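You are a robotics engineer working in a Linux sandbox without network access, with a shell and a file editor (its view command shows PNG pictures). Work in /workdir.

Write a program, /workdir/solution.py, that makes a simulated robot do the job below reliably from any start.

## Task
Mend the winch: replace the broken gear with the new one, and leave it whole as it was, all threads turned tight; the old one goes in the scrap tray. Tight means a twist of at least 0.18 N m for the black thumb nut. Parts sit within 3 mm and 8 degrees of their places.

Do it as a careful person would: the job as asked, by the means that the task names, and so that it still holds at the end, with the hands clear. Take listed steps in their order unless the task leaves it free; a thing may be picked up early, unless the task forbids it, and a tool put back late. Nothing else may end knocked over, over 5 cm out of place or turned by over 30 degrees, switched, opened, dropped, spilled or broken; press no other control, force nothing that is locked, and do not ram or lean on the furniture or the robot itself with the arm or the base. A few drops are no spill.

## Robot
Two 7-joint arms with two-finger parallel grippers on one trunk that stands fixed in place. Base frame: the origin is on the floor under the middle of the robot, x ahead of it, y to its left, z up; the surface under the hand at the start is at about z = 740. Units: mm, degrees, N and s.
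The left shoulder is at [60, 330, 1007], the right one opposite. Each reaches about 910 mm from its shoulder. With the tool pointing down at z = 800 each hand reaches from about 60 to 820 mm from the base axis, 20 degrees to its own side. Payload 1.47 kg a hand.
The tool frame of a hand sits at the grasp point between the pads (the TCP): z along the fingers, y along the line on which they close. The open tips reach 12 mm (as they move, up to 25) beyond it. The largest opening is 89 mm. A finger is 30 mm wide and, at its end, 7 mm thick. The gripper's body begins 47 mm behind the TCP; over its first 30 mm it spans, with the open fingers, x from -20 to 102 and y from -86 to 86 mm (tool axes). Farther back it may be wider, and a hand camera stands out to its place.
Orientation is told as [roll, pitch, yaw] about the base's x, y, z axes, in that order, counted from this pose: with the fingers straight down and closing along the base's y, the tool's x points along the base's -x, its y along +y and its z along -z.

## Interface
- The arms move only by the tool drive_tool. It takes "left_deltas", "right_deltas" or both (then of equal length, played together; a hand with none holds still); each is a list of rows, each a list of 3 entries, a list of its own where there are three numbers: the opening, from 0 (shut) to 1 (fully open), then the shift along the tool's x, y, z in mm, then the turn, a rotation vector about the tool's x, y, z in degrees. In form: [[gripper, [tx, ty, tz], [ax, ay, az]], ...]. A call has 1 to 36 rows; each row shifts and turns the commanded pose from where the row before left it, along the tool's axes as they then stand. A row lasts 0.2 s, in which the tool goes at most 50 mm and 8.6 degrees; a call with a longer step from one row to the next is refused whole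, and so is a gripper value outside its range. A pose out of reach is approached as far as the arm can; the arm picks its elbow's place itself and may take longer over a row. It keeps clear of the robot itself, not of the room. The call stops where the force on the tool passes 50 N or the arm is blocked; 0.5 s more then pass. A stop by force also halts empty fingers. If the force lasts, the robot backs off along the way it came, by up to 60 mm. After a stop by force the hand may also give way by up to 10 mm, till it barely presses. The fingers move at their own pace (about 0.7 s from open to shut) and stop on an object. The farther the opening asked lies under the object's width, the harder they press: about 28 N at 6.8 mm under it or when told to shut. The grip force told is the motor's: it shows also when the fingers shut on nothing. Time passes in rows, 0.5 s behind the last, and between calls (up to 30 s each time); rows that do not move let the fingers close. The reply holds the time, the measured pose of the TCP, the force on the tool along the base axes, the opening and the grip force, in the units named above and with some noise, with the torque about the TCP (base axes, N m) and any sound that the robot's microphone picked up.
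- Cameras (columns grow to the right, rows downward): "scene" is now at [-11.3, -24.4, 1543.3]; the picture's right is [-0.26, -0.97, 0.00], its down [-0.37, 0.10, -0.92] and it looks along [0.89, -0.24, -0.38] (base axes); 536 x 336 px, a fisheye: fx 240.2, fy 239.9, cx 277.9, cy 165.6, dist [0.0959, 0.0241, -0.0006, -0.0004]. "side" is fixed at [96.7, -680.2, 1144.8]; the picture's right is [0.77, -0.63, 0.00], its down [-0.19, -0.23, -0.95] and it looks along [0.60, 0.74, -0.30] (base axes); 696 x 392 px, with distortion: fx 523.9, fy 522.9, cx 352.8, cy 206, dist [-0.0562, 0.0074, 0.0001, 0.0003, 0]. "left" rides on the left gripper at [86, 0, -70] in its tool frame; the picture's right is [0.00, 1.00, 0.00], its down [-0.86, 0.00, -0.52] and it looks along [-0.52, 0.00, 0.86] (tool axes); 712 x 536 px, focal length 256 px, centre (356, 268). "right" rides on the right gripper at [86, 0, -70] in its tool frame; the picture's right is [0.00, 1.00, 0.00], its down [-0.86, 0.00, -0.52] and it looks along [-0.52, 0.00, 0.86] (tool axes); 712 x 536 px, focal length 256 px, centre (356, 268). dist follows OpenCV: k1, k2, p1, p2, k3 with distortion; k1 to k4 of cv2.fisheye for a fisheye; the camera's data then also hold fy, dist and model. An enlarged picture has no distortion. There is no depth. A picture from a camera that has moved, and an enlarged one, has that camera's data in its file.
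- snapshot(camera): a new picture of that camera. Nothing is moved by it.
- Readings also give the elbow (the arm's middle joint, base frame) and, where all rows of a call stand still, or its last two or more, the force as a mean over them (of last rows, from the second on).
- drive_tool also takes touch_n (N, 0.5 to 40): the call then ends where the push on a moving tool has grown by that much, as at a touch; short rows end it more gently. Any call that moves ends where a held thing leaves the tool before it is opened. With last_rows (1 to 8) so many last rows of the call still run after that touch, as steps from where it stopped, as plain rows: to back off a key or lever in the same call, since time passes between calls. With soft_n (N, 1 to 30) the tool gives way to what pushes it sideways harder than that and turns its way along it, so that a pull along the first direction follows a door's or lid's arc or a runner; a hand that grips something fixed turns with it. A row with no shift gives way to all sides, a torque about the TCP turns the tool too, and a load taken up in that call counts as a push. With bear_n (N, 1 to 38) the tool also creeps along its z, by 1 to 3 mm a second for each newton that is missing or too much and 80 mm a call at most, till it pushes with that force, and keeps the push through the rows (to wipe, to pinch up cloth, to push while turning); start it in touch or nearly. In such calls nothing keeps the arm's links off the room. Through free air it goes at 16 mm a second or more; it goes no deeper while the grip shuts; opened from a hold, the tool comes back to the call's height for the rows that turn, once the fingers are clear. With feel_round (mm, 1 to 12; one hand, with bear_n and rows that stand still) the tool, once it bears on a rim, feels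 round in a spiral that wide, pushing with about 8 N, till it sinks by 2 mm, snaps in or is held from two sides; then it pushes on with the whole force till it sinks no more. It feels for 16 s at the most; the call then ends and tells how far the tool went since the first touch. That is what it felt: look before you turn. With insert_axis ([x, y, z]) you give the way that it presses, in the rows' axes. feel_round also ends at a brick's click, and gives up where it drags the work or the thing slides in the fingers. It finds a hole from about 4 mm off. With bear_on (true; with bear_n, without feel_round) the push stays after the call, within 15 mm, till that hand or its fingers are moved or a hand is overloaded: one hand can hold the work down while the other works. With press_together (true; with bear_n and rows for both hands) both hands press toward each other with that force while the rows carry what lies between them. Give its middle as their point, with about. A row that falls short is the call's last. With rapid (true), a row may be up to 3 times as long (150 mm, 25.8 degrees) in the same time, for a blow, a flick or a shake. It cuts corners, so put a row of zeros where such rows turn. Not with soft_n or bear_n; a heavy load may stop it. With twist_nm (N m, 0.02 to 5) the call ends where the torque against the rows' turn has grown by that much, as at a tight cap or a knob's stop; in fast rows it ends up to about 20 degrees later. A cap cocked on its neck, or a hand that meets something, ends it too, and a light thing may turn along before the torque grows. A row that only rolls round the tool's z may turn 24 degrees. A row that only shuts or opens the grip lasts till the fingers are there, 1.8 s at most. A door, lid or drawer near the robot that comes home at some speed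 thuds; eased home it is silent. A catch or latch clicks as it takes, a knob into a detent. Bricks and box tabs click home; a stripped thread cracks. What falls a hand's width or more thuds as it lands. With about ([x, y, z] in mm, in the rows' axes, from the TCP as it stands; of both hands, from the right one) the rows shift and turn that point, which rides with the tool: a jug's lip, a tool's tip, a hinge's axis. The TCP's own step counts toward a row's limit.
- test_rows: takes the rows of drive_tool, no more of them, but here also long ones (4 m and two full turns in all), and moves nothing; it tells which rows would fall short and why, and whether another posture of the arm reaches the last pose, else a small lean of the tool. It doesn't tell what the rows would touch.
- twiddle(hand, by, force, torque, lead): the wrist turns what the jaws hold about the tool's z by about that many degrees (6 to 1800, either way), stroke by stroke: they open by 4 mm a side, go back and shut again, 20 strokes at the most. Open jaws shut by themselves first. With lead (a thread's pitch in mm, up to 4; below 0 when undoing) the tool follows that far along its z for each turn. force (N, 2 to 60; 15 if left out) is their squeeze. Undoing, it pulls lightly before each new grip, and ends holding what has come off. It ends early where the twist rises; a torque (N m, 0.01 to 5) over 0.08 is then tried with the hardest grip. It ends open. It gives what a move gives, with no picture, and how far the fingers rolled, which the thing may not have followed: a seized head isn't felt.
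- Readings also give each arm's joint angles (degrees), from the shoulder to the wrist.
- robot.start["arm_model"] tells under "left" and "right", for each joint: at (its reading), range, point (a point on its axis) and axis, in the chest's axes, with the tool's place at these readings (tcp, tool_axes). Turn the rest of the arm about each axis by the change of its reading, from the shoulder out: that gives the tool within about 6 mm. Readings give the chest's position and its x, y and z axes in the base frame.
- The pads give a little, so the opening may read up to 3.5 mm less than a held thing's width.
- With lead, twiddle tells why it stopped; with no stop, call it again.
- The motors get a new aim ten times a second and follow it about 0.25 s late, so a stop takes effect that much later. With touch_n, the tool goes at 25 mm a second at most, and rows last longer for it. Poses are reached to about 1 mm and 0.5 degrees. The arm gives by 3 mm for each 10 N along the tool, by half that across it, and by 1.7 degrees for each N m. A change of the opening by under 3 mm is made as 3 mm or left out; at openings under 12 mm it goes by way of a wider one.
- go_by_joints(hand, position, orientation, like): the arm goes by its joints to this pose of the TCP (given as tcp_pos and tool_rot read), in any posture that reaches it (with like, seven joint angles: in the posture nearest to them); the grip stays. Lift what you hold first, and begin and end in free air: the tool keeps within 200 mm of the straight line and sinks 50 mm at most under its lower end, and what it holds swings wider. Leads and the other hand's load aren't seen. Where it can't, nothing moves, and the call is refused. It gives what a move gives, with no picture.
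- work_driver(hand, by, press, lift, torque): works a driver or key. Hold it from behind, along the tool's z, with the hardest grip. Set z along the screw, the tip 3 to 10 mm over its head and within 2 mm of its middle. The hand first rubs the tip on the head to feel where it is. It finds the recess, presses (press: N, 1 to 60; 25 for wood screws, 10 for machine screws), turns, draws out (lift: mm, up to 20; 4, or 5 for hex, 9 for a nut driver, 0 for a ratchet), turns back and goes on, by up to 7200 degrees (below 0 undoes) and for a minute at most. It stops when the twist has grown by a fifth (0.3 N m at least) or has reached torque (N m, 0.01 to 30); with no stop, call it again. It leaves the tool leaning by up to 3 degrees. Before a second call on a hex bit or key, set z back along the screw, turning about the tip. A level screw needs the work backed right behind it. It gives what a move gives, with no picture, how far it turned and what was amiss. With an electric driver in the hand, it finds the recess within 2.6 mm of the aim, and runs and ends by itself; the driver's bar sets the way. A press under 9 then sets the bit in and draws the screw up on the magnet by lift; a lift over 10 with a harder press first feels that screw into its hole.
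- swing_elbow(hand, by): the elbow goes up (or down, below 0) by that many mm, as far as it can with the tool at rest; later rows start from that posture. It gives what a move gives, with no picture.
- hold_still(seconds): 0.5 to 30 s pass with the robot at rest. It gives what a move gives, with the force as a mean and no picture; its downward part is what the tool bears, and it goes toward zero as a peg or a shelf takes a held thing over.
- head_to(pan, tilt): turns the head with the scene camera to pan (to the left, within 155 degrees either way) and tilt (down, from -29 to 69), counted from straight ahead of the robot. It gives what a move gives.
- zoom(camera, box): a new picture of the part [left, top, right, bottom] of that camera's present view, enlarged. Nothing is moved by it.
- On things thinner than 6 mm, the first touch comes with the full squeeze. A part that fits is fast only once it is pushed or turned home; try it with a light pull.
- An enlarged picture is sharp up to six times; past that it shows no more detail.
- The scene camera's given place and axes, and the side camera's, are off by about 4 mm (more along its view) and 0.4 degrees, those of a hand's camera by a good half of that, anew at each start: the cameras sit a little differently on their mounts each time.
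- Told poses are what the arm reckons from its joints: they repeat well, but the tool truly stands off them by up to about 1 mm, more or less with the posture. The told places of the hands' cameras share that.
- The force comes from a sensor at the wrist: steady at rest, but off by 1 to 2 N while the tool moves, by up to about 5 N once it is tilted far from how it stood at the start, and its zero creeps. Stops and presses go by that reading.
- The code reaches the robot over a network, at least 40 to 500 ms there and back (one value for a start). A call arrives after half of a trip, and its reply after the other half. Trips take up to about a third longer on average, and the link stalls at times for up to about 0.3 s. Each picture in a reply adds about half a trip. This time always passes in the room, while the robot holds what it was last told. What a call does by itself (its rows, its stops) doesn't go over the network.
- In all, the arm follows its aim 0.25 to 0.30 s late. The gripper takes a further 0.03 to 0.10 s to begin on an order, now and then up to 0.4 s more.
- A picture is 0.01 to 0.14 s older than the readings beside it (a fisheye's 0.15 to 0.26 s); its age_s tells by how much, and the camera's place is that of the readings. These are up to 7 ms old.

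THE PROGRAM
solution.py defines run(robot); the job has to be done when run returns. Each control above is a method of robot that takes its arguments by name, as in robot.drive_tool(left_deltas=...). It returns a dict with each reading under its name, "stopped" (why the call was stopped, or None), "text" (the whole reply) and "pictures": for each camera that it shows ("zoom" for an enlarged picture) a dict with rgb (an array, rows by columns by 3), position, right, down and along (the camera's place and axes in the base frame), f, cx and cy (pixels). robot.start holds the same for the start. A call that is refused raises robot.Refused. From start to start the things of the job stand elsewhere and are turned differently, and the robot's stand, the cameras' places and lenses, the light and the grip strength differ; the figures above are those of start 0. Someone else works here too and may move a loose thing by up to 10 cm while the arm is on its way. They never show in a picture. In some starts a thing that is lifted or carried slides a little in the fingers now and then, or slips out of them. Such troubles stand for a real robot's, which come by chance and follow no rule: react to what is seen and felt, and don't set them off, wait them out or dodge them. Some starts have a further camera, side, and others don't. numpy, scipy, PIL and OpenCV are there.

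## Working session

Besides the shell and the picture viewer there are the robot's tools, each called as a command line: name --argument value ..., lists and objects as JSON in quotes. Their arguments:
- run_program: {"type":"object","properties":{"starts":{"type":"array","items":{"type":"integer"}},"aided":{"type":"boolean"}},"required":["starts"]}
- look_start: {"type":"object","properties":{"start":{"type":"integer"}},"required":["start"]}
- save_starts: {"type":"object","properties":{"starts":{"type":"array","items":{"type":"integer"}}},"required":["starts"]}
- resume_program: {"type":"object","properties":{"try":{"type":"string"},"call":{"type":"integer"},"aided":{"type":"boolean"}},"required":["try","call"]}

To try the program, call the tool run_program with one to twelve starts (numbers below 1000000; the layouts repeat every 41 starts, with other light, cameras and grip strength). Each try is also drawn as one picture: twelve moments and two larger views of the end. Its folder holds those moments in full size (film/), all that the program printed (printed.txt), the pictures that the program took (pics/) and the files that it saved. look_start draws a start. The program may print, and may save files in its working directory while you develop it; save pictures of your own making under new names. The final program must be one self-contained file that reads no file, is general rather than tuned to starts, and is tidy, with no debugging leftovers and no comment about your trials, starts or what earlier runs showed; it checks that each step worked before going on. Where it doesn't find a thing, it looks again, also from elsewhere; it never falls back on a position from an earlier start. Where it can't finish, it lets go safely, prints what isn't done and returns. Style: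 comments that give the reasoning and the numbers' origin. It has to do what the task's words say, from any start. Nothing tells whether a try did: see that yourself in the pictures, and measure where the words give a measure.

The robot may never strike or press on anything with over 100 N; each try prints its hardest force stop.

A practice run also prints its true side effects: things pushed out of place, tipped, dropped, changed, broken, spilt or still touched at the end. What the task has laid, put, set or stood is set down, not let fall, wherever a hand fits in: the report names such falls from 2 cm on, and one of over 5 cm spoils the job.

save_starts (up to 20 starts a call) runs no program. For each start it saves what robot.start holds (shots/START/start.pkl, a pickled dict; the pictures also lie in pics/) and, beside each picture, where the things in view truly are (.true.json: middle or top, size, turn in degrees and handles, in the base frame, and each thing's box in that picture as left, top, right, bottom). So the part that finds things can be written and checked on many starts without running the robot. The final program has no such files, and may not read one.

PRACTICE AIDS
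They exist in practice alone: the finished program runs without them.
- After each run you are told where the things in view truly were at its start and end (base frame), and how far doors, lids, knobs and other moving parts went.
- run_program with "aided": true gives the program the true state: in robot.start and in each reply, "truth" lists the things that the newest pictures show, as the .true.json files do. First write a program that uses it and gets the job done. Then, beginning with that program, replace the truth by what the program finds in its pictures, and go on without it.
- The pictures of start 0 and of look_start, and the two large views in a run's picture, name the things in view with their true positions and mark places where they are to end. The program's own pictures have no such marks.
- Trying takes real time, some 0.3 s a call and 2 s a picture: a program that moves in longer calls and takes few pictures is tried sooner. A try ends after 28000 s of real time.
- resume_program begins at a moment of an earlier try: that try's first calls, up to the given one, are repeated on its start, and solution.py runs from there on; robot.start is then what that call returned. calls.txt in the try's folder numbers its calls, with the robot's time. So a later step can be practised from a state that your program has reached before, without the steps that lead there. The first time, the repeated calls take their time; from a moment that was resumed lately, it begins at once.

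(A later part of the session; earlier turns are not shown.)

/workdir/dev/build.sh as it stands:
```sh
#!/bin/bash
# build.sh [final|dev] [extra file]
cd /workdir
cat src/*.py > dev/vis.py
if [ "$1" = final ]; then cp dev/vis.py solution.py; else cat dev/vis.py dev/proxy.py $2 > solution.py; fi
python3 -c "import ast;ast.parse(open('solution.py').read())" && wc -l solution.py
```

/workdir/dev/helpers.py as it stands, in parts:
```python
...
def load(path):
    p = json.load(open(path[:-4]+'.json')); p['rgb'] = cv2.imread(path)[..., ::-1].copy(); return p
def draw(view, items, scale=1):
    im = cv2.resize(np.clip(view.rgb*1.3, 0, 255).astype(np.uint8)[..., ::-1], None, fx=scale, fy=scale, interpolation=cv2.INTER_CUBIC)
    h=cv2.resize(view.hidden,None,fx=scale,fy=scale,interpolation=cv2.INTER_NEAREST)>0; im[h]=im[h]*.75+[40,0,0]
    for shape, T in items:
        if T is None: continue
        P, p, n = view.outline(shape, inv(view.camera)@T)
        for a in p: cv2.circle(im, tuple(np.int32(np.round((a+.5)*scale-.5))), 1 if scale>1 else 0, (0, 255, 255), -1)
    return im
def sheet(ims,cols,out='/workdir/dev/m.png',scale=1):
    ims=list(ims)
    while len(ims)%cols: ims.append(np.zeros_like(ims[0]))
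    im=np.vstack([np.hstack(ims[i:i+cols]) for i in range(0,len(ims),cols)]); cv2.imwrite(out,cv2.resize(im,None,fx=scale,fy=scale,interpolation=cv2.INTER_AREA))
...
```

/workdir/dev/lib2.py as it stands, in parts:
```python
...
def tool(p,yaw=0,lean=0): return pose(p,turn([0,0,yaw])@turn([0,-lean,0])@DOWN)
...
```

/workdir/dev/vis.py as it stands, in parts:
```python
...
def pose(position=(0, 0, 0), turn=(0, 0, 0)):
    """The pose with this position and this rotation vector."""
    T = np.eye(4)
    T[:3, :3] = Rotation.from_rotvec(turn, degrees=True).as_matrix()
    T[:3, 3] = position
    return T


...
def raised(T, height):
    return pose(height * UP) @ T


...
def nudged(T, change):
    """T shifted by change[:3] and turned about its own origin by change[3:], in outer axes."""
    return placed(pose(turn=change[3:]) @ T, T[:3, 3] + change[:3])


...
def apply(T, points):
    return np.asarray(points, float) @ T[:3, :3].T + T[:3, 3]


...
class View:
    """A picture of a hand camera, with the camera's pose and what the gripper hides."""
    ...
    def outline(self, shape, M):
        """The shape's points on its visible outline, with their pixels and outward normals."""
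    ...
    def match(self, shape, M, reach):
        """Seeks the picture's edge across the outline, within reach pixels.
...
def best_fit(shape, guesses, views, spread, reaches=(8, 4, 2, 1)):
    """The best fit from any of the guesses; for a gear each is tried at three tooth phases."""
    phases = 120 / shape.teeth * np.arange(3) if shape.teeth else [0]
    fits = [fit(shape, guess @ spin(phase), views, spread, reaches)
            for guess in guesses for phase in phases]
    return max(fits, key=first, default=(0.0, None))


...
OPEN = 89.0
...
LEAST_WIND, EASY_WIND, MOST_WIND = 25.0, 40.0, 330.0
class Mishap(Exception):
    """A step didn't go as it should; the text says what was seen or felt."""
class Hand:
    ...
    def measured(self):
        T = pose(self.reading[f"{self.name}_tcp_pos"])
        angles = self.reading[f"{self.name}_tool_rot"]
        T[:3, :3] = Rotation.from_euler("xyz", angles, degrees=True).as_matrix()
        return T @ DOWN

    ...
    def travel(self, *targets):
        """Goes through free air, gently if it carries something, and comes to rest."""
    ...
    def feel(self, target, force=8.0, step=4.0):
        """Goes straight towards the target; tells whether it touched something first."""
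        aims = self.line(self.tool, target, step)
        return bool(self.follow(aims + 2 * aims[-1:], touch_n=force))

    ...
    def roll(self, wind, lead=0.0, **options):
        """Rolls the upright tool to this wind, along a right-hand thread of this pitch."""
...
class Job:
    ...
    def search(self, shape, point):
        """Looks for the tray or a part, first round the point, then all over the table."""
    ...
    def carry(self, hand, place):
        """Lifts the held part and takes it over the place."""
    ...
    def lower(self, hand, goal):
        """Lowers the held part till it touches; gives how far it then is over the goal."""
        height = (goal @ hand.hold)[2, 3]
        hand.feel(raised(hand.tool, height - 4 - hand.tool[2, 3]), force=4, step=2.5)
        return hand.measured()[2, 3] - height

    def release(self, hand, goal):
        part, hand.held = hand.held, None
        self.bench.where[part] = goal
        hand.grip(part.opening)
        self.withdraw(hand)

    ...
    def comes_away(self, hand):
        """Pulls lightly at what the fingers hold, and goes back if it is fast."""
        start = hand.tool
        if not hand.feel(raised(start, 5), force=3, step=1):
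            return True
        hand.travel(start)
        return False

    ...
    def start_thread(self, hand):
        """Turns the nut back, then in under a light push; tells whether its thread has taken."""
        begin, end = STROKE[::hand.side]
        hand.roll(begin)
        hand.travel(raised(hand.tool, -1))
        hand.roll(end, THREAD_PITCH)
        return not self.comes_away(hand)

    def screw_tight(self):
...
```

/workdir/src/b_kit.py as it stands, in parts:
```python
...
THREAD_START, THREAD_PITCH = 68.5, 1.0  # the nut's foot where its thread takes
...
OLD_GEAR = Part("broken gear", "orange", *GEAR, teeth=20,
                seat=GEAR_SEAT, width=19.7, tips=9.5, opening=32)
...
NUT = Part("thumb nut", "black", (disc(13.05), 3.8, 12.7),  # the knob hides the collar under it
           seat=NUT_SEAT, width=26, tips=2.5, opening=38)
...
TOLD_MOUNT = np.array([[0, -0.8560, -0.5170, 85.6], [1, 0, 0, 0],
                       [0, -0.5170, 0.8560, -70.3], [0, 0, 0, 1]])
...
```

```bash
cd /workdir/dev && cat > rp.py <<'EOF'
"""Replay helper: views of a run by my log's call number."""
from helpers import *
import re
class Run:
    def __init__(s,name):
        s.dir='/workdir/runs/'+name; s.lines=open(s.dir+'/log.txt').read().split('\n')
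        files=sorted(f for f in glob.glob(s.dir+'/pics/*.png') if not os.path.basename(f).startswith('000'))
        files.sort(key=lambda f:int(os.path.basename(f).split('_')[0]))
        s.pic={}; mount={'l':TOLD_MOUNT,'r':TOLD_MOUNT}; w={'l':89,'r':89}; k=0; cal=None; winch=None
        for l in s.lines:
            m=re.search(r'#(\d+) ([lr]) .* w ([\d.]+) q7',l)
            if m: w[m[2]]=float(m[3])
            m=re.search(r'> calibrate (.)',l)
            if m: cal=m[1]
            m=re.search(r'^\s*[\d.]+\s+mount \[(.*?)\]',l)
            if m: mount[cal]=nudged(TOLD_MOUNT,np.array(m[1].split(),float))
            m=re.search(r'(?:winch|FIT board share \S+) \[(.*?)\] yaw (\S+)',l)
            if m and ('mount' in l or 'FIT board' in l): winch=pose(np.array(m[1].split(),float),(0,0,float(m[2])))
            m=re.search(r'#(\d+) (snapshot|zoom) (.)',l)
            if m and k<len(files): s.pic[int(m[1])]=(files[k],m[3],w[m[3]],winch); k+=1
        s.mount=mount; s.n=(k,len(files))
    def view(s,n):
        f,h,w,_=s.pic[n]; return View(load(f),s.mount[h],w)
    def winch(s,n): return s.pic[n][3]
def drawm(view,shape,T,scale=1):
    im=draw(view,[],scale); M=inv(view.camera)@T
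    P,p,n=view.outline(shape,M)
    for a in p: cv2.circle(im,tuple(np.int32(np.round((a+.5)*scale-.5))),1,(0,0,255),-1)
    span=max(2.0,view.focal/max(norm(apply(M,shape.middle)),80))
    P,e,n,c=view.match(shape,M,span)
    for a in e: cv2.circle(im,tuple(np.int32(np.round((a+.5)*scale-.5))),1,(0,255,255),-1)
    return im
EOF
cat > t13.py <<'EOF'
from rp import *
r=Run('013_start1'); print(r.n, r.pic[111][0])
ims=[]
for n in (111,115):
    v=r.view(n); sh,T=best_fit(OLD_GEAR,[pose((595.4,0,773))],[r.view(n-1),v],(0.5,0.5,3,.5,.5,5)); print(sh,T[:3,3]); ims.append(drawm(v,OLD_GEAR,T)); print(ims[-1].shape)
sheet(ims,2)
EOF
python3 t13.py; grep -c . ../runs/013_start1/calls.txt; head -20 ../runs/013_start1/calls.txt | cut -c1-150
```

```text
(98, 98) /workdir/runs/013_start1/pics/137_zoom.png
0.5953878406708596 [595.3  -0.1 773.9]
(536, 712, 3)
0.4936708860759494 [595.5  -0.1 773.3]
(536, 712, 3)
342
1 2.5 s drive_tool
2 5.5 s drive_tool
3 5.7 s snapshot
4 8.0 s drive_tool
5 8.1 s snapshot
6 10.4 s drive_tool
7 10.5 s snapshot
8 14.9 s drive_tool
9 16.4 s swing_elbow
10 20.5 s drive_tool
11 20.6 s snapshot
12 22.9 s drive_tool
13 23.0 s snapshot
14 25.4 s drive_tool
15 25.5 s snapshot
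16 27.7 s drive_tool
17 31.4 s drive_tool
18 31.5 s snapshot
19 31.7 s zoom
20 33.0 s drive_tool
```

View /workdir/dev/m.png

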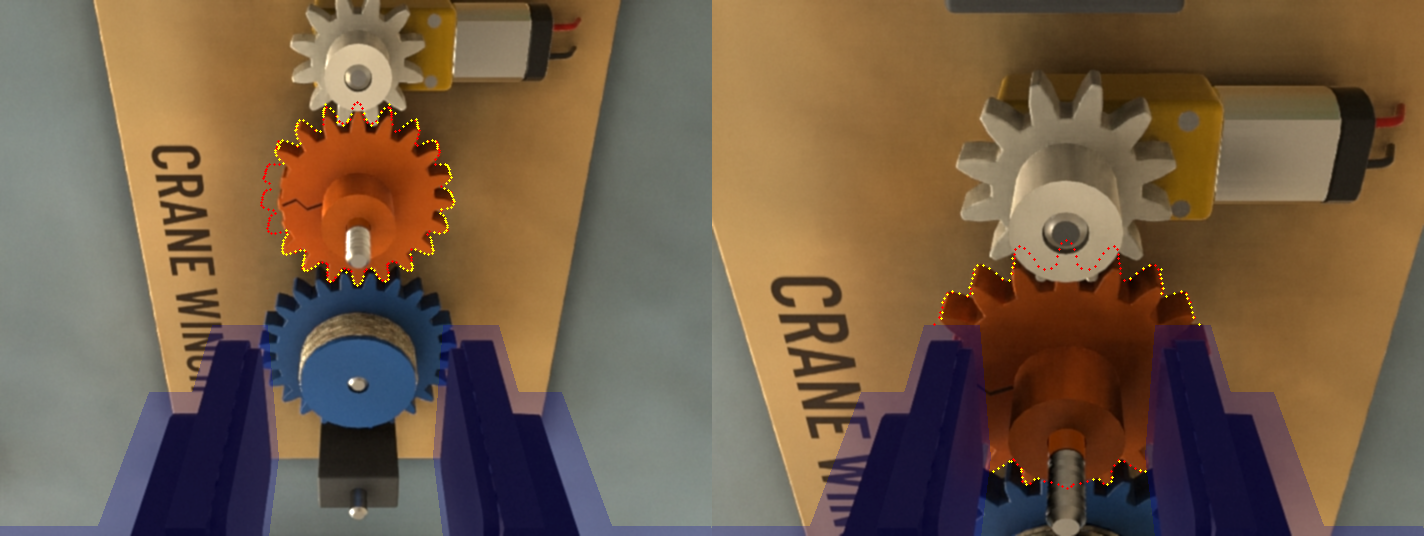

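```bash
cd /workdir && cat > dev/ed.py <<'EOF'
class Ed:
    def __init__(s,name): s.p='/workdir/src/'+name+'.py'; s.s=open(s.p).read()
    def rep(s,a,b):
        assert s.s.count(a)==1,(a,s.s.count(a)); s.s=s.s.replace(a,b); open(s.p,'w').write(s.s)
    def between(s,a,b,new):
        i=s.s.index(a); j=s.s.index(b,i); s.s=s.s[:i]+new+s.s[j:]; open(s.p,'w').write(s.s)
EOF
cd dev && python3 - <<'EOF'
from ed import Ed
e=Ed('e_bench')
e.rep("""GOOD_SHARE = 0.55  # of an outline that has to match; wrong fits stay well under half
""","""# The share of an outline that has to match for a thing to count as found, and as still being
# where it is expected, though neighbours may hide it in part. Wrong fits match about a quarter.
GOOD_SHARE, FAIR_SHARE = 0.55, 0.38
""")
e.rep("""        if share < GOOD_SHARE:
            raise Mishap(f"the {part.name} isn't where it was")""","""        if share < FAIR_SHARE:
            raise Mishap(f"the {part.name} isn't where it was")""")
e=Ed('f_job')
e.rep("if share > 0.4:\n            hand.hold","if share > FAIR_SHARE:\n            hand.hold")
e.between("    def lower(","    def release(",'''    def lower(self, hand, goal):
        """Lowers the held part till it touches; gives how far it then is over the goal."""
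        height = (goal @ hand.hold)[2, 3]
        for step in (2.5, 1.0):  # the arm may back off from the first touch by a row's length
            hand.feel(raised(hand.tool, height - 4 - hand.tool[2, 3]), force=4, step=step)
            gap = hand.measured()[2, 3] - height
            if gap < 1.5:
                break
        return gap

''')
e.rep("""            self.carry(hand, "winch")
""","""            self.carry(hand, "winch")
            if part is NUT:  # once the thread has taken, the nut may only be turned in
                hand.roll(hand.stroke[0])
""")
e.between("    def start_thread(","    def screw_tight(",'''    def start_thread(self, hand):
        """Turns the nut in under a light push; tells whether its thread has taken."""
        hand.travel(raised(hand.tool, -1))
        hand.roll(hand.stroke[1], THREAD_PITCH)
        return not self.comes_away(hand)

''')
e.rep("end, begin = STROKE[::hand.side]","end, begin = hand.stroke")
e.rep("        begin, end = STROKE[::hand.side]\n","        begin, end = hand.stroke\n")
e.rep("""STROKE = 280.0, EASY_WIND  # the winds between which the nut is turned; the left hand's clockwise
STROKE_LEAD = THREAD_PITCH * (STROKE[0] - STROKE[1]) / 360
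""","""STROKE_LEAD = THREAD_PITCH * STROKE / 360
""")
e.rep("hand.roll(np.mean(STROKE))","hand.roll(np.mean(hand.stroke))")
e=Ed('d_hand')
e.rep("""LEAST_WIND, EASY_WIND, MOST_WIND = 25.0, 40.0, 330.0
""","""LEAST_WIND, EASY_WIND, MOST_WIND = 25.0, 40.0, 330.0
STROKE = 240.0  # the turn that the nut is given in one grip
""")
e.rep("""        self.mount, self.opening = TOLD_MOUNT, OPEN
""","""        self.stroke = (EASY_WIND + STROKE, EASY_WIND)[::self.side]  # clockwise, from above
        self.mount, self.opening = TOLD_MOUNT, OPEN
""")
EOF
cd .. && dev/build.sh dev && cat > dev/rs.sh <<'EOF'
#!/bin/bash
# rs.sh prefix : short report for runs
for d in /workdir/runs/$1_start*; do echo "== $(basename $d)"; grep -h '!!!\|Traceback\|Error\|leant\|sound\|blocked' $d/log.txt | sed 's/ F \[.*el \[[^]]*\]//' | cut -c1-220; done
EOF
chmod +x dev/rs.sh
```

```text
1238 solution.py
```

run_program --starts '[2,3,8,9,13,16,18,19,22,23,26,27]' --aided true

```text
start 2: the program ran to its end; ended at 460 s after 280 calls; force stops 0; side effects: none; picture: runs/014_start2/film.png
truly, at the start (base frame, mm): motor pinion middle [596.0, 140.0, 784.0], turned -90.0 degrees; winch drum middle [596.0, 45.0, 784.0], turned -90.0 degrees; new gear middle [482.0, 117.0, 751.0], turned -44.0 degrees; red bridge plate middle [596.0, 87.0, 799.0], turned -90.0 degrees; black thumb nut middle [596.0, 100.0, 808.0], turned -90.0 degrees; broken gear middle [598.0, 100.0, 784.0], turned -90.0 degrees; scrap top [576.0, -190.0, 744.0], turned -90.0 degrees; scrap tray middle [576.0, -190.0, 755.0], turned -90.0 degrees
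truly, at the end (base frame, mm): motor pinion middle [596.0, 140.0, 784.0], turned -90.0 degrees; winch drum middle [596.0, 45.0, 784.0], turned -90.0 degrees; new gear middle [596.0, 100.0, 784.0], turned 18.0 degrees; red bridge plate middle [596.0, 87.0, 799.0], turned -90.0 degrees; black thumb nut middle [596.0, 100.0, 808.0], turned 107.0 degrees; broken gear middle [578.0, -186.0, 755.0], turned -40.0 degrees; scrap top [576.0, -190.0, 744.0], turned -90.0 degrees; scrap tray middle [576.0, -190.0, 755.0], turned -90.0 degrees
Done: find the winch, the new gear and the scrap tray.
Done: take the thumb nut off.
Done: take the bridge plate off.
Done: put the broken gear in the scrap tray.
Done: fit the new gear.
Trying again: the bridge plate has left the fingers.
Done: put the bridge plate back.
Done: put the thumb nut back.
Done: turn the thumb nut tight.
Done: take the hands clear.
robot time 460.1

start 3: the program ran to its end; ended at 557 s after 261 calls; force stops 0; side effects: none; picture: runs/014_start3/film.png
truly, at the start (base frame, mm): motor pinion middle [596.0, -9.0, 784.0], turned -90.0 degrees; winch drum middle [596.0, -105.0, 784.0], turned -90.0 degrees; new gear middle [448.0, -25.0, 751.0], turned -134.0 degrees; red bridge plate middle [596.0, -63.0, 799.0], turned -90.0 degrees; black thumb nut middle [596.0, -50.0, 808.0], turned -90.0 degrees; broken gear middle [598.0, -50.0, 784.0], turned -90.0 degrees; scrap top [576.0, -340.0, 744.0], turned -90.0 degrees; scrap tray middle [576.0, -340.0, 755.0], turned -90.0 degrees
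truly, at the end (base frame, mm): motor pinion middle [596.0, -9.0, 784.0], turned -90.0 degrees; winch drum middle [596.0, -105.0, 784.0], turned -90.0 degrees; new gear middle [596.0, -50.0, 784.0], turned 144.0 degrees; red bridge plate middle [596.0, -63.0, 799.0], turned -90.0 degrees; black thumb nut middle [596.0, -50.0, 808.0], turned 118.0 degrees; broken gear middle [577.0, -339.0, 755.0], turned -46.0 degrees; scrap top [576.0, -340.0, 744.0], turned -90.0 degrees; scrap tray middle [576.0, -340.0, 755.0], turned -90.0 degrees
Done: find the winch, the new gear and the scrap tray.
Done: take the thumb nut off.
Done: take the bridge plate off.
Done: put the broken gear in the scrap tray.
Done: fit the new gear.
Done: put the bridge plate back.
Done: put the thumb nut back.
Done: turn the thumb nut tight.
Done: take the hands clear.
robot time 557.0

start 8: the program ran to its end; ended at 480 s after 260 calls; force stops 0; side effects: none; picture: runs/014_start8/film.png
truly, at the start (base frame, mm): motor pinion middle [596.0, 91.0, 784.0], turned -90.0 degrees; winch drum middle [596.0, -5.0, 784.0], turned -90.0 degrees; new gear middle [400.0, 338.0, 751.0], turned -65.0 degrees; red bridge plate middle [596.0, 37.0, 799.0], turned -90.0 degrees; black thumb nut middle [596.0, 50.0, 808.0], turned -90.0 degrees; broken gear middle [598.0, 50.0, 784.0], turned -90.0 degrees; scrap top [576.0, -240.0, 744.0], turned -90.0 degrees; scrap tray middle [576.0, -240.0, 755.0], turned -90.0 degrees
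truly, at the end (base frame, mm): motor pinion middle [596.0, 91.0, 784.0], turned -90.0 degrees; winch drum middle [596.0, -5.0, 784.0], turned -90.0 degrees; new gear middle [596.0, 50.0, 784.0], turned -18.0 degrees; red bridge plate middle [596.0, 37.0, 799.0], turned -90.0 degrees; black thumb nut middle [596.0, 50.0, 808.0], turned -122.0 degrees; broken gear middle [578.0, -239.0, 755.0], turned -37.0 degrees; scrap top [576.0, -240.0, 744.0], turned -90.0 degrees; scrap tray middle [576.0, -240.0, 755.0], turned -90.0 degrees
Done: find the winch, the new gear and the scrap tray.
Done: take the thumb nut off.
Done: take the bridge plate off.
Done: put the broken gear in the scrap tray.
Done: fit the new gear.
Done: put the bridge plate back.
Done: put the thumb nut back.
Done: turn the thumb nut tight.
Done: take the hands clear.
robot time 479.9

start 9: the program ran to its end; ended at 468 s after 255 calls; force stops 0; side effects: none; picture: runs/014_start9/film.png
truly, at the start (base frame, mm): motor pinion middle [646.0, -59.0, 784.0], turned -90.0 degrees; winch drum middle [646.0, -155.0, 784.0], turned -90.0 degrees; new gear middle [487.0, 22.0, 751.0], turned 21.0 degrees; red bridge plate middle [646.0, -113.0, 799.0], turned -90.0 degrees; black thumb nut middle [646.0, -100.0, 808.0], turned -90.0 degrees; broken gear middle [648.0, -100.0, 784.0], turned -90.0 degrees; scrap top [626.0, -390.0, 744.0], turned -90.0 degrees
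truly, at the end (base frame, mm): motor pinion middle [646.0, -59.0, 784.0], turned -90.0 degrees; winch drum middle [646.0, -155.0, 784.0], turned -90.0 degrees; new gear middle [646.0, -100.0, 784.0], turned -54.0 degrees; red bridge plate middle [646.0, -112.0, 799.0], turned -90.0 degrees; black thumb nut middle [646.0, -100.0, 808.0], turned -112.0 degrees; broken gear middle [628.0, -390.0, 755.0], turned -44.0 degrees; scrap top [626.0, -390.0, 744.0], turned -90.0 degrees; scrap tray middle [626.0, -390.0, 755.0], turned -90.0 degrees
Done: find the winch, the new gear and the scrap tray.
Done: take the thumb nut off.
Done: take the bridge plate off.
Done: put the broken gear in the scrap tray.
Done: fit the new gear.
Done: put the bridge plate back.
Done: put the thumb nut back.
Done: turn the thumb nut tight.
Done: take the hands clear.
robot time 468.1

start 13: the program ran to its end; ended at 579 s after 304 calls; force stops 0; side effects: none; picture: runs/014_start13/film.png
truly, at the start (base frame, mm): motor pinion middle [696.0, 141.0, 784.0], turned -90.0 degrees; winch drum middle [696.0, 45.0, 784.0], turned -90.0 degrees; new gear middle [522.0, 200.0, 751.0], turned -59.0 degrees; red bridge plate middle [696.0, 87.0, 799.0], turned -90.0 degrees; black thumb nut middle [696.0, 100.0, 808.0], turned -90.0 degrees; broken gear middle [698.0, 100.0, 784.0], turned -90.0 degrees; scrap top [676.0, -190.0, 744.0], turned -90.0 degrees
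truly, at the end (base frame, mm): motor pinion middle [696.0, 141.0, 784.0], turned -90.0 degrees; winch drum middle [696.0, 45.0, 784.0], turned -90.0 degrees; new gear middle [696.0, 100.0, 784.0], turned 54.0 degrees; red bridge plate middle [696.0, 87.0, 799.0], turned -90.0 degrees; black thumb nut middle [696.0, 100.0, 808.0], turned -172.0 degrees; broken gear middle [677.0, -189.0, 755.0], turned -28.0 degrees; scrap top [676.0, -190.0, 744.0], turned -90.0 degrees; green plug middle [488.0, -581.0, 746.0], turned 90.0 degrees
Done: find the winch, the new gear and the scrap tray.
Trying again: the thumb nut has left the fingers.
Done: take the thumb nut off.
Trying again: the bridge plate has left the fingers.
Done: take the bridge plate off.
Done: put the broken gear in the scrap tray.
Trying again: the new gear has left the fingers.
Done: fit the new gear.
Done: put the bridge plate back.
Done: put the thumb nut back.
Done: turn the thumb nut tight.
Done: take the hands clear.
robot time 579.3

start 16: the program ran to its end; ended at 418 s after 261 calls; force stops 0; side effects: none; picture: runs/014_start16/film.png
truly, at the start (base frame, mm): motor pinion middle [646.0, -10.0, 784.0], turned -90.0 degrees; winch drum middle [646.0, -105.0, 784.0], turned -90.0 degrees; new gear middle [681.0, 202.0, 751.0], turned 2.0 degrees; red bridge plate middle [646.0, -63.0, 799.0], turned -90.0 degrees; black thumb nut middle [646.0, -50.0, 808.0], turned -90.0 degrees; broken gear middle [648.0, -50.0, 784.0], turned -90.0 degrees; scrap top [626.0, -340.0, 744.0], turned -90.0 degrees
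truly, at the end (base frame, mm): motor pinion middle [646.0, -10.0, 784.0], turned -90.0 degrees; winch drum middle [646.0, -105.0, 784.0], turned -90.0 degrees; new gear middle [646.0, -50.0, 784.0], turned 54.0 degrees; red bridge plate middle [647.0, -63.0, 799.0], turned -90.0 degrees; black thumb nut middle [646.0, -50.0, 808.0], turned 110.0 degrees; broken gear middle [627.0, -340.0, 755.0], turned -48.0 degrees; scrap top [626.0, -340.0, 744.0], turned -90.0 degrees; scrap tray middle [626.0, -340.0, 755.0], turned -90.0 degrees
Done: find the winch, the new gear and the scrap tray.
Done: take the thumb nut off.
Done: take the bridge plate off.
Done: put the broken gear in the scrap tray.
Done: fit the new gear.
Done: put the bridge plate back.
Done: put the thumb nut back.
Done: turn the thumb nut tight.
Done: take the hands clear.
robot time 418.2

start 18: the program ran to its end; ended at 448 s after 270 calls; force stops 0; side effects: none; picture: runs/014_start18/film.png
truly, at the start (base frame, mm): motor pinion middle [696.0, -9.0, 784.0], turned -90.0 degrees; winch drum middle [696.0, -105.0, 784.0], turned -90.0 degrees; new gear middle [565.0, 262.0, 751.0], turned -119.0 degrees; red bridge plate middle [696.0, -63.0, 799.0], turned -90.0 degrees; black thumb nut middle [696.0, -50.0, 808.0], turned -90.0 degrees; broken gear middle [698.0, -50.0, 784.0], turned -90.0 degrees; scrap top [676.0, -340.0, 744.0], turned -90.0 degrees; scrap tray middle [676.0, -340.0, 755.0], turned -90.0 degrees
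truly, at the end (base frame, mm): motor pinion middle [696.0, -9.0, 784.0], turned -90.0 degrees; winch drum middle [696.0, -105.0, 784.0], turned -90.0 degrees; new gear middle [696.0, -49.0, 784.0], turned 162.0 degrees; red bridge plate middle [696.0, -63.0, 799.0], turned -90.0 degrees; black thumb nut middle [696.0, -50.0, 808.0], turned -123.0 degrees; broken gear middle [679.0, -339.0, 755.0], turned -38.0 degrees; scrap top [676.0, -340.0, 744.0], turned -90.0 degrees; scrap tray middle [676.0, -340.0, 755.0], turned -90.0 degrees
Done: find the winch, the new gear and the scrap tray.
Done: take the thumb nut off.
Done: take the bridge plate off.
Done: put the broken gear in the scrap tray.
Trying again: the new gear isn't where it was.
Done: fit the new gear.
Done: put the bridge plate back.
Done: put the thumb nut back.
Done: turn the thumb nut tight.
Done: take the hands clear.
robot time 447.8

start 19: the program ran to its end; ended at 456 s after 264 calls; force stops 0; side effects: none; picture: runs/014_start19/film.png
truly, at the start (base frame, mm): motor pinion middle [596.0, 41.0, 784.0], turned -90.0 degrees; winch drum middle [596.0, -55.0, 784.0], turned -90.0 degrees; new gear middle [351.0, 264.0, 751.0], turned -82.0 degrees; red bridge plate middle [596.0, -13.0, 799.0], turned -90.0 degrees; black thumb nut middle [596.0, 0.0, 808.0], turned -90.0 degrees; broken gear middle [598.0, 0.0, 784.0], turned -90.0 degrees; scrap top [576.0, -290.0, 744.0], turned -90.0 degrees; scrap tray middle [576.0, -290.0, 755.0], turned -90.0 degrees
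truly, at the end (base frame, mm): motor pinion middle [596.0, 41.0, 784.0], turned -90.0 degrees; winch drum middle [596.0, -55.0, 784.0], turned -90.0 degrees; new gear middle [596.0, 0.0, 784.0], turned -18.0 degrees; red bridge plate middle [596.0, -13.0, 799.0], turned -90.0 degrees; black thumb nut middle [596.0, 0.0, 808.0], turned 105.0 degrees; broken gear middle [578.0, -289.0, 755.0], turned -39.0 degrees; scrap top [576.0, -290.0, 744.0], turned -90.0 degrees; scrap tray middle [576.0, -290.0, 755.0], turned -90.0 degrees
Done: find the winch, the new gear and the scrap tray.
Done: take the thumb nut off.
Done: take the bridge plate off.
Done: put the broken gear in the scrap tray.
Done: fit the new gear.
Done: put the bridge plate back.
Done: put the thumb nut back.
Done: turn the thumb nut tight.
Done: take the hands clear.
robot time 455.7

start 22: the program ran to its end; ended at 459 s after 260 calls; force stops 0; side effects: none; picture: runs/014_start22/film.png
truly, at the start (base frame, mm): motor pinion middle [696.0, -9.0, 784.0], turned -90.0 degrees; winch drum middle [696.0, -105.0, 784.0], turned -90.0 degrees; new gear middle [566.0, 85.0, 751.0], turned 77.0 degrees; red bridge plate middle [696.0, -63.0, 799.0], turned -90.0 degrees; black thumb nut middle [696.0, -50.0, 808.0], turned -90.0 degrees; broken gear middle [698.0, -50.0, 784.0], turned -90.0 degrees; scrap top [676.0, -340.0, 744.0], turned -90.0 degrees; scrap tray middle [676.0, -340.0, 755.0], turned -90.0 degrees
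truly, at the end (base frame, mm): motor pinion middle [696.0, -9.0, 784.0], turned -90.0 degrees; winch drum middle [696.0, -105.0, 784.0], turned -90.0 degrees; new gear middle [696.0, -49.0, 784.0], turned 0.0 degrees; red bridge plate middle [696.0, -63.0, 799.0], turned -90.0 degrees; black thumb nut middle [696.0, -50.0, 808.0], turned 121.0 degrees; broken gear middle [678.0, -339.0, 755.0], turned -40.0 degrees; scrap top [676.0, -340.0, 744.0], turned -90.0 degrees; scrap tray middle [676.0, -340.0, 755.0], turned -90.0 degrees
Done: find the winch, the new gear and the scrap tray.
Done: take the thumb nut off.
Done: take the bridge plate off.
Done: put the broken gear in the scrap tray.
Done: fit the new gear.
Done: put the bridge plate back.
Done: put the thumb nut back.
Done: turn the thumb nut tight.
Done: take the hands clear.
robot time 458.7

start 23: the program ran to its end; ended at 449 s after 257 calls; force stops 0; side effects: none; picture: runs/014_start23/film.png
truly, at the start (base frame, mm): motor pinion middle [696.0, -9.0, 784.0], turned -90.0 degrees; winch drum middle [696.0, -105.0, 784.0], turned -90.0 degrees; new gear middle [661.0, 192.0, 751.0], turned -160.0 degrees; red bridge plate middle [696.0, -63.0, 799.0], turned -90.0 degrees; black thumb nut middle [696.0, -50.0, 808.0], turned -90.0 degrees; broken gear middle [698.0, -50.0, 784.0], turned -90.0 degrees; scrap top [676.0, -340.0, 744.0], turned -90.0 degrees
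truly, at the end (base frame, mm): motor pinion middle [696.0, -9.0, 784.0], turned -90.0 degrees; winch drum middle [696.0, -105.0, 784.0], turned -90.0 degrees; new gear middle [696.0, -50.0, 784.0], turned -180.0 degrees; red bridge plate middle [696.0, -63.0, 799.0], turned -90.0 degrees; black thumb nut middle [696.0, -50.0, 808.0], turned -111.0 degrees; broken gear middle [678.0, -339.0, 755.0], turned -40.0 degrees; scrap top [676.0, -340.0, 744.0], turned -90.0 degrees; scrap tray middle [676.0, -340.0, 755.0], turned -90.0 degrees
Done: find the winch, the new gear and the scrap tray.
Done: take the thumb nut off.
Done: take the bridge plate off.
Done: put the broken gear in the scrap tray.
Done: fit the new gear.
Done: put the bridge plate back.
Done: put the thumb nut back.
Done: turn the thumb nut tight.
Done: take the hands clear.
robot time 449.2

start 26: the program ran to its end; ended at 502 s after 263 calls; force stops 0; side effects: none; picture: runs/014_start26/film.png
truly, at the start (base frame, mm): motor pinion middle [646.0, 41.0, 784.0], turned -90.0 degrees; winch drum middle [646.0, -55.0, 784.0], turned -90.0 degrees; new gear middle [783.0, 188.0, 751.0], turned 42.0 degrees; red bridge plate middle [646.0, -13.0, 799.0], turned -90.0 degrees; black thumb nut middle [646.0, 0.0, 808.0], turned -90.0 degrees; broken gear middle [648.0, 0.0, 784.0], turned -90.0 degrees; scrap top [626.0, -290.0, 744.0], turned -90.0 degrees; scrap tray middle [626.0, -290.0, 755.0], turned -90.0 degrees
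truly, at the end (base frame, mm): motor pinion middle [646.0, 41.0, 784.0], turned -90.0 degrees; winch drum middle [646.0, -55.0, 784.0], turned -90.0 degrees; new gear middle [646.0, 0.0, 784.0], turned 0.0 degrees; red bridge plate middle [646.0, -13.0, 799.0], turned -90.0 degrees; black thumb nut middle [646.0, 0.0, 808.0], turned 123.0 degrees; broken gear middle [630.0, -290.0, 755.0], turned -39.0 degrees; scrap top [626.0, -290.0, 744.0], turned -90.0 degrees; scrap tray middle [626.0, -290.0, 755.0], turned -90.0 degrees
Done: find the winch, the new gear and the scrap tray.
Done: take the thumb nut off.
Trying again: the bridge plate has left the fingers.
Done: take the bridge plate off.
Done: put the broken gear in the scrap tray.
Done: fit the new gear.
Done: put the bridge plate back.
Done: put the thumb nut back.
Done: turn the thumb nut tight.
Done: take the hands clear.
robot time 501.5

start 27: the program ran to its end; ended at 465 s after 263 calls; force stops 0; side effects: none; picture: runs/014_start27/film.png
truly, at the start (base frame, mm): motor pinion middle [696.0, 91.0, 784.0], turned -90.0 degrees; winch drum middle [696.0, -5.0, 784.0], turned -90.0 degrees; new gear middle [617.0, 275.0, 751.0], turned 65.0 degrees; red bridge plate middle [696.0, 37.0, 799.0], turned -90.0 degrees; black thumb nut middle [696.0, 50.0, 808.0], turned -90.0 degrees; broken gear middle [698.0, 50.0, 784.0], turned -90.0 degrees; scrap top [676.0, -240.0, 744.0], turned -90.0 degrees; scrap tray middle [676.0, -240.0, 755.0], turned -90.0 degrees
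truly, at the end (base frame, mm): motor pinion middle [696.0, 91.0, 784.0], turned -90.0 degrees; winch drum middle [696.0, -5.0, 784.0], turned -90.0 degrees; new gear middle [696.0, 50.0, 784.0], turned 108.0 degrees; red bridge plate middle [696.0, 37.0, 799.0], turned -90.0 degrees; black thumb nut middle [696.0, 50.0, 808.0], turned -131.0 degrees; broken gear middle [679.0, -240.0, 755.0], turned -58.0 degrees; scrap top [676.0, -240.0, 744.0], turned -90.0 degrees; scrap tray middle [676.0, -240.0, 755.0], turned -90.0 degrees
Done: find the winch, the new gear and the scrap tray.
Trying again: the thumb nut has left the fingers.
Done: take the thumb nut off.
Done: take the bridge plate off.
Done: put the broken gear in the scrap tray.
Done: fit the new gear.
Done: put the bridge plate back.
Done: put the thumb nut back.
Done: turn the thumb nut tight.
Done: take the hands clear.
robot time 464.6
```

```bash
cd /workdir && cat > dev/stats.py <<'EOF'
import re,sys,glob,collections,numpy as np
S=collections.defaultdict(list); low=collections.defaultdict(list); ev=collections.Counter(); el=[]
for pre in sys.argv[1:]:
  for d in sorted(glob.glob('/workdir/runs/%s_start*'%pre)):
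    name=d.split('/')[-1]; cur=''; best=None; ymax=0
    for l in open(d+'/log.txt'):
        m=re.search(r'> move (.*)',l)
        if m: cur=m[1].strip()
        m=re.search(r'FIT (\w+) (.*?) n \d+ share ([\d.]+)',l)
        if m and m[1]!='see_anywhere': S[m[1],m[2]].append((float(m[3]),name))
        m=re.search(r'FIT board share ([\d.]+)',l)
        if m: S['see_winch','board'].append((float(m[1]),name))
        m=re.search(r'< lower (\S+)',l)
        if m: low[cur].append(round(float(m[1]),1))
        if 'feel_round' in l: ev['feel_round',cur]+=1
        if '< sink False' in l or '< start_thread False' in l or '< screw_tight False' in l or '< calibrate False' in l or '< see_on_table False' in l or '< see_anywhere False' in l: print(name,cur,l.strip()[:60])
        m=re.search(r'#\d+ l .* el \[(.*?)\]',l)
        if m: ymax=max(ymax,int(m[1].split(',')[1]))
        m=re.search(r'F \[(.*?)\]',l)
        if m and np.linalg.norm(np.array(m[1].split(','),float))>9: print(name,'FORCE',re.sub(r' q7.*','',l.strip())[:170])
        if 'fingers rolled' in l: ev[re.sub(r"'fingers rolled: \S+', ",'',l[l.index("['fingers"):].strip())]+=1
    el.append(ymax)
for k,v in sorted(S.items()):
    v.sort(); print(k,len(v),'median %.2f'%v[len(v)//2][0],' '.join('%.2f(%s)'%(a,b.replace('_start','/')) for a,b in v[:4]))
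for k,v in low.items(): print(k,sorted(v))
for k,v in ev.items(): print(k,v)
print('left elbow ymax',el)
EOF
python3 dev/stats.py 014; dev/rs.sh 014 | grep -v "^== "
```

```text
('line_up', 'black thumb nut') 34 median 0.98 0.55(014/27) 0.61(014/27) 0.83(014/13) 0.83(014/13)
('line_up', 'broken gear') 12 median 0.84 0.78(014/16) 0.78(014/19) 0.80(014/27) 0.82(014/22)
('line_up', 'new gear') 24 median 0.96 0.93(014/22) 0.94(014/3) 0.95(014/19) 0.95(014/2)
('line_up', 'red bridge plate') 35 median 0.99 0.91(014/19) 0.92(014/19) 0.94(014/3) 0.95(014/23)
('see_again', 'black thumb nut') 106 median 0.95 0.58(014/16) 0.59(014/22) 0.61(014/19) 0.62(014/27)
('see_again', 'broken gear') 36 median 0.63 0.52(014/16) 0.53(014/9) 0.54(014/26) 0.55(014/18)
('see_again', 'new gear') 40 median 0.85 0.00(014/18) 0.73(014/22) 0.75(014/3) 0.76(014/19)
('see_again', 'red bridge plate') 87 median 0.99 0.78(014/27) 0.80(014/8) 0.81(014/13) 0.83(014/19)
('see_leaflet', 'leaflet') 12 median 0.90 0.76(014/2) 0.78(014/16) 0.79(014/23) 0.82(014/19)
('see_mesh', 'motor pinion') 24 median 0.00 0.00(014/13) 0.00(014/13) 0.00(014/16) 0.00(014/16)
('see_mesh', 'winch drum') 24 median 0.93 0.07(014/9) 0.10(014/18) 0.11(014/22) 0.15(014/3)
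('see_on_table', 'new gear') 23 median 0.82 0.77(014/8) 0.79(014/18) 0.79(014/23) 0.79(014/9)
('see_on_table', 'scrap tray') 161 median 0.83 0.45(014/26) 0.46(014/23) 0.46(014/3) 0.46(014/8)
('see_winch', 'board') 216 median 0.84 0.51(014/16) 0.52(014/16) 0.55(014/16) 0.57(014/16)
('survey', 'board') 12 median 0.77 0.64(014/9) 0.66(014/26) 0.68(014/27) 0.70(014/19)
bridge plate table [-1.0, -1.0, -0.7, -0.5, -0.4, -0.3, -0.2, -0.1, 0.0, 0.2, 0.2]
broken gear tray [0.3, 0.4, 0.5, 0.5, 0.5, 0.6, 0.7, 0.7, 0.7, 0.8, 0.9, 1.1]
new gear winch [-0.9, -0.6, -0.6, -0.5, -0.4, -0.1, -0.1, 0.1, 0.1, 0.2, 0.3, 0.4, 25.2, 25.3, 25.4, 25.6, 25.8, 25.9, 26.0, 26.3]
bridge plate winch [-1.0, -0.7, -0.5, -0.5, -0.5, -0.4, -0.4, -0.4, -0.3, -0.3, -0.3, 0.0]
thumb nut winch [-1.6, -0.9, -0.6, -0.6, -0.5, -0.5, -0.5, -0.3, -0.2, 0.1, 0.4, 0.9, 2.3, 3.8]
thumb nut table [-0.5, -0.4, -0.4, 0.0, -0.0, 0.0, 0.1, 0.1, 0.3, 0.3]
('feel_round', 'new gear winch') 8
['strokes: 2', 'stopped: the twist at the wrist rose to the torque asked for'] 12
('feel_round', 'thumb nut winch') 2
left elbow ymax [367, 389, 384, 392, 405, 384, 409, 393, 405, 377, 432, 390]
 166.5 !!! carry Mishap('the thumb nut has left the fingers')
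 201.8 !!! carry Mishap('the bridge plate has left the fingers')
 318.3 !!! carry Mishap('the new gear has left the fingers')
 213.7 !!! approach Mishap("the new gear isn't where it was")
 277.9 !!! carry Mishap('the bridge plate has left the fingers')
 181.9 !!! carry Mishap('the bridge plate has left the fingers')
 151.5 !!! carry Mishap('the thumb nut has left the fingers')
```

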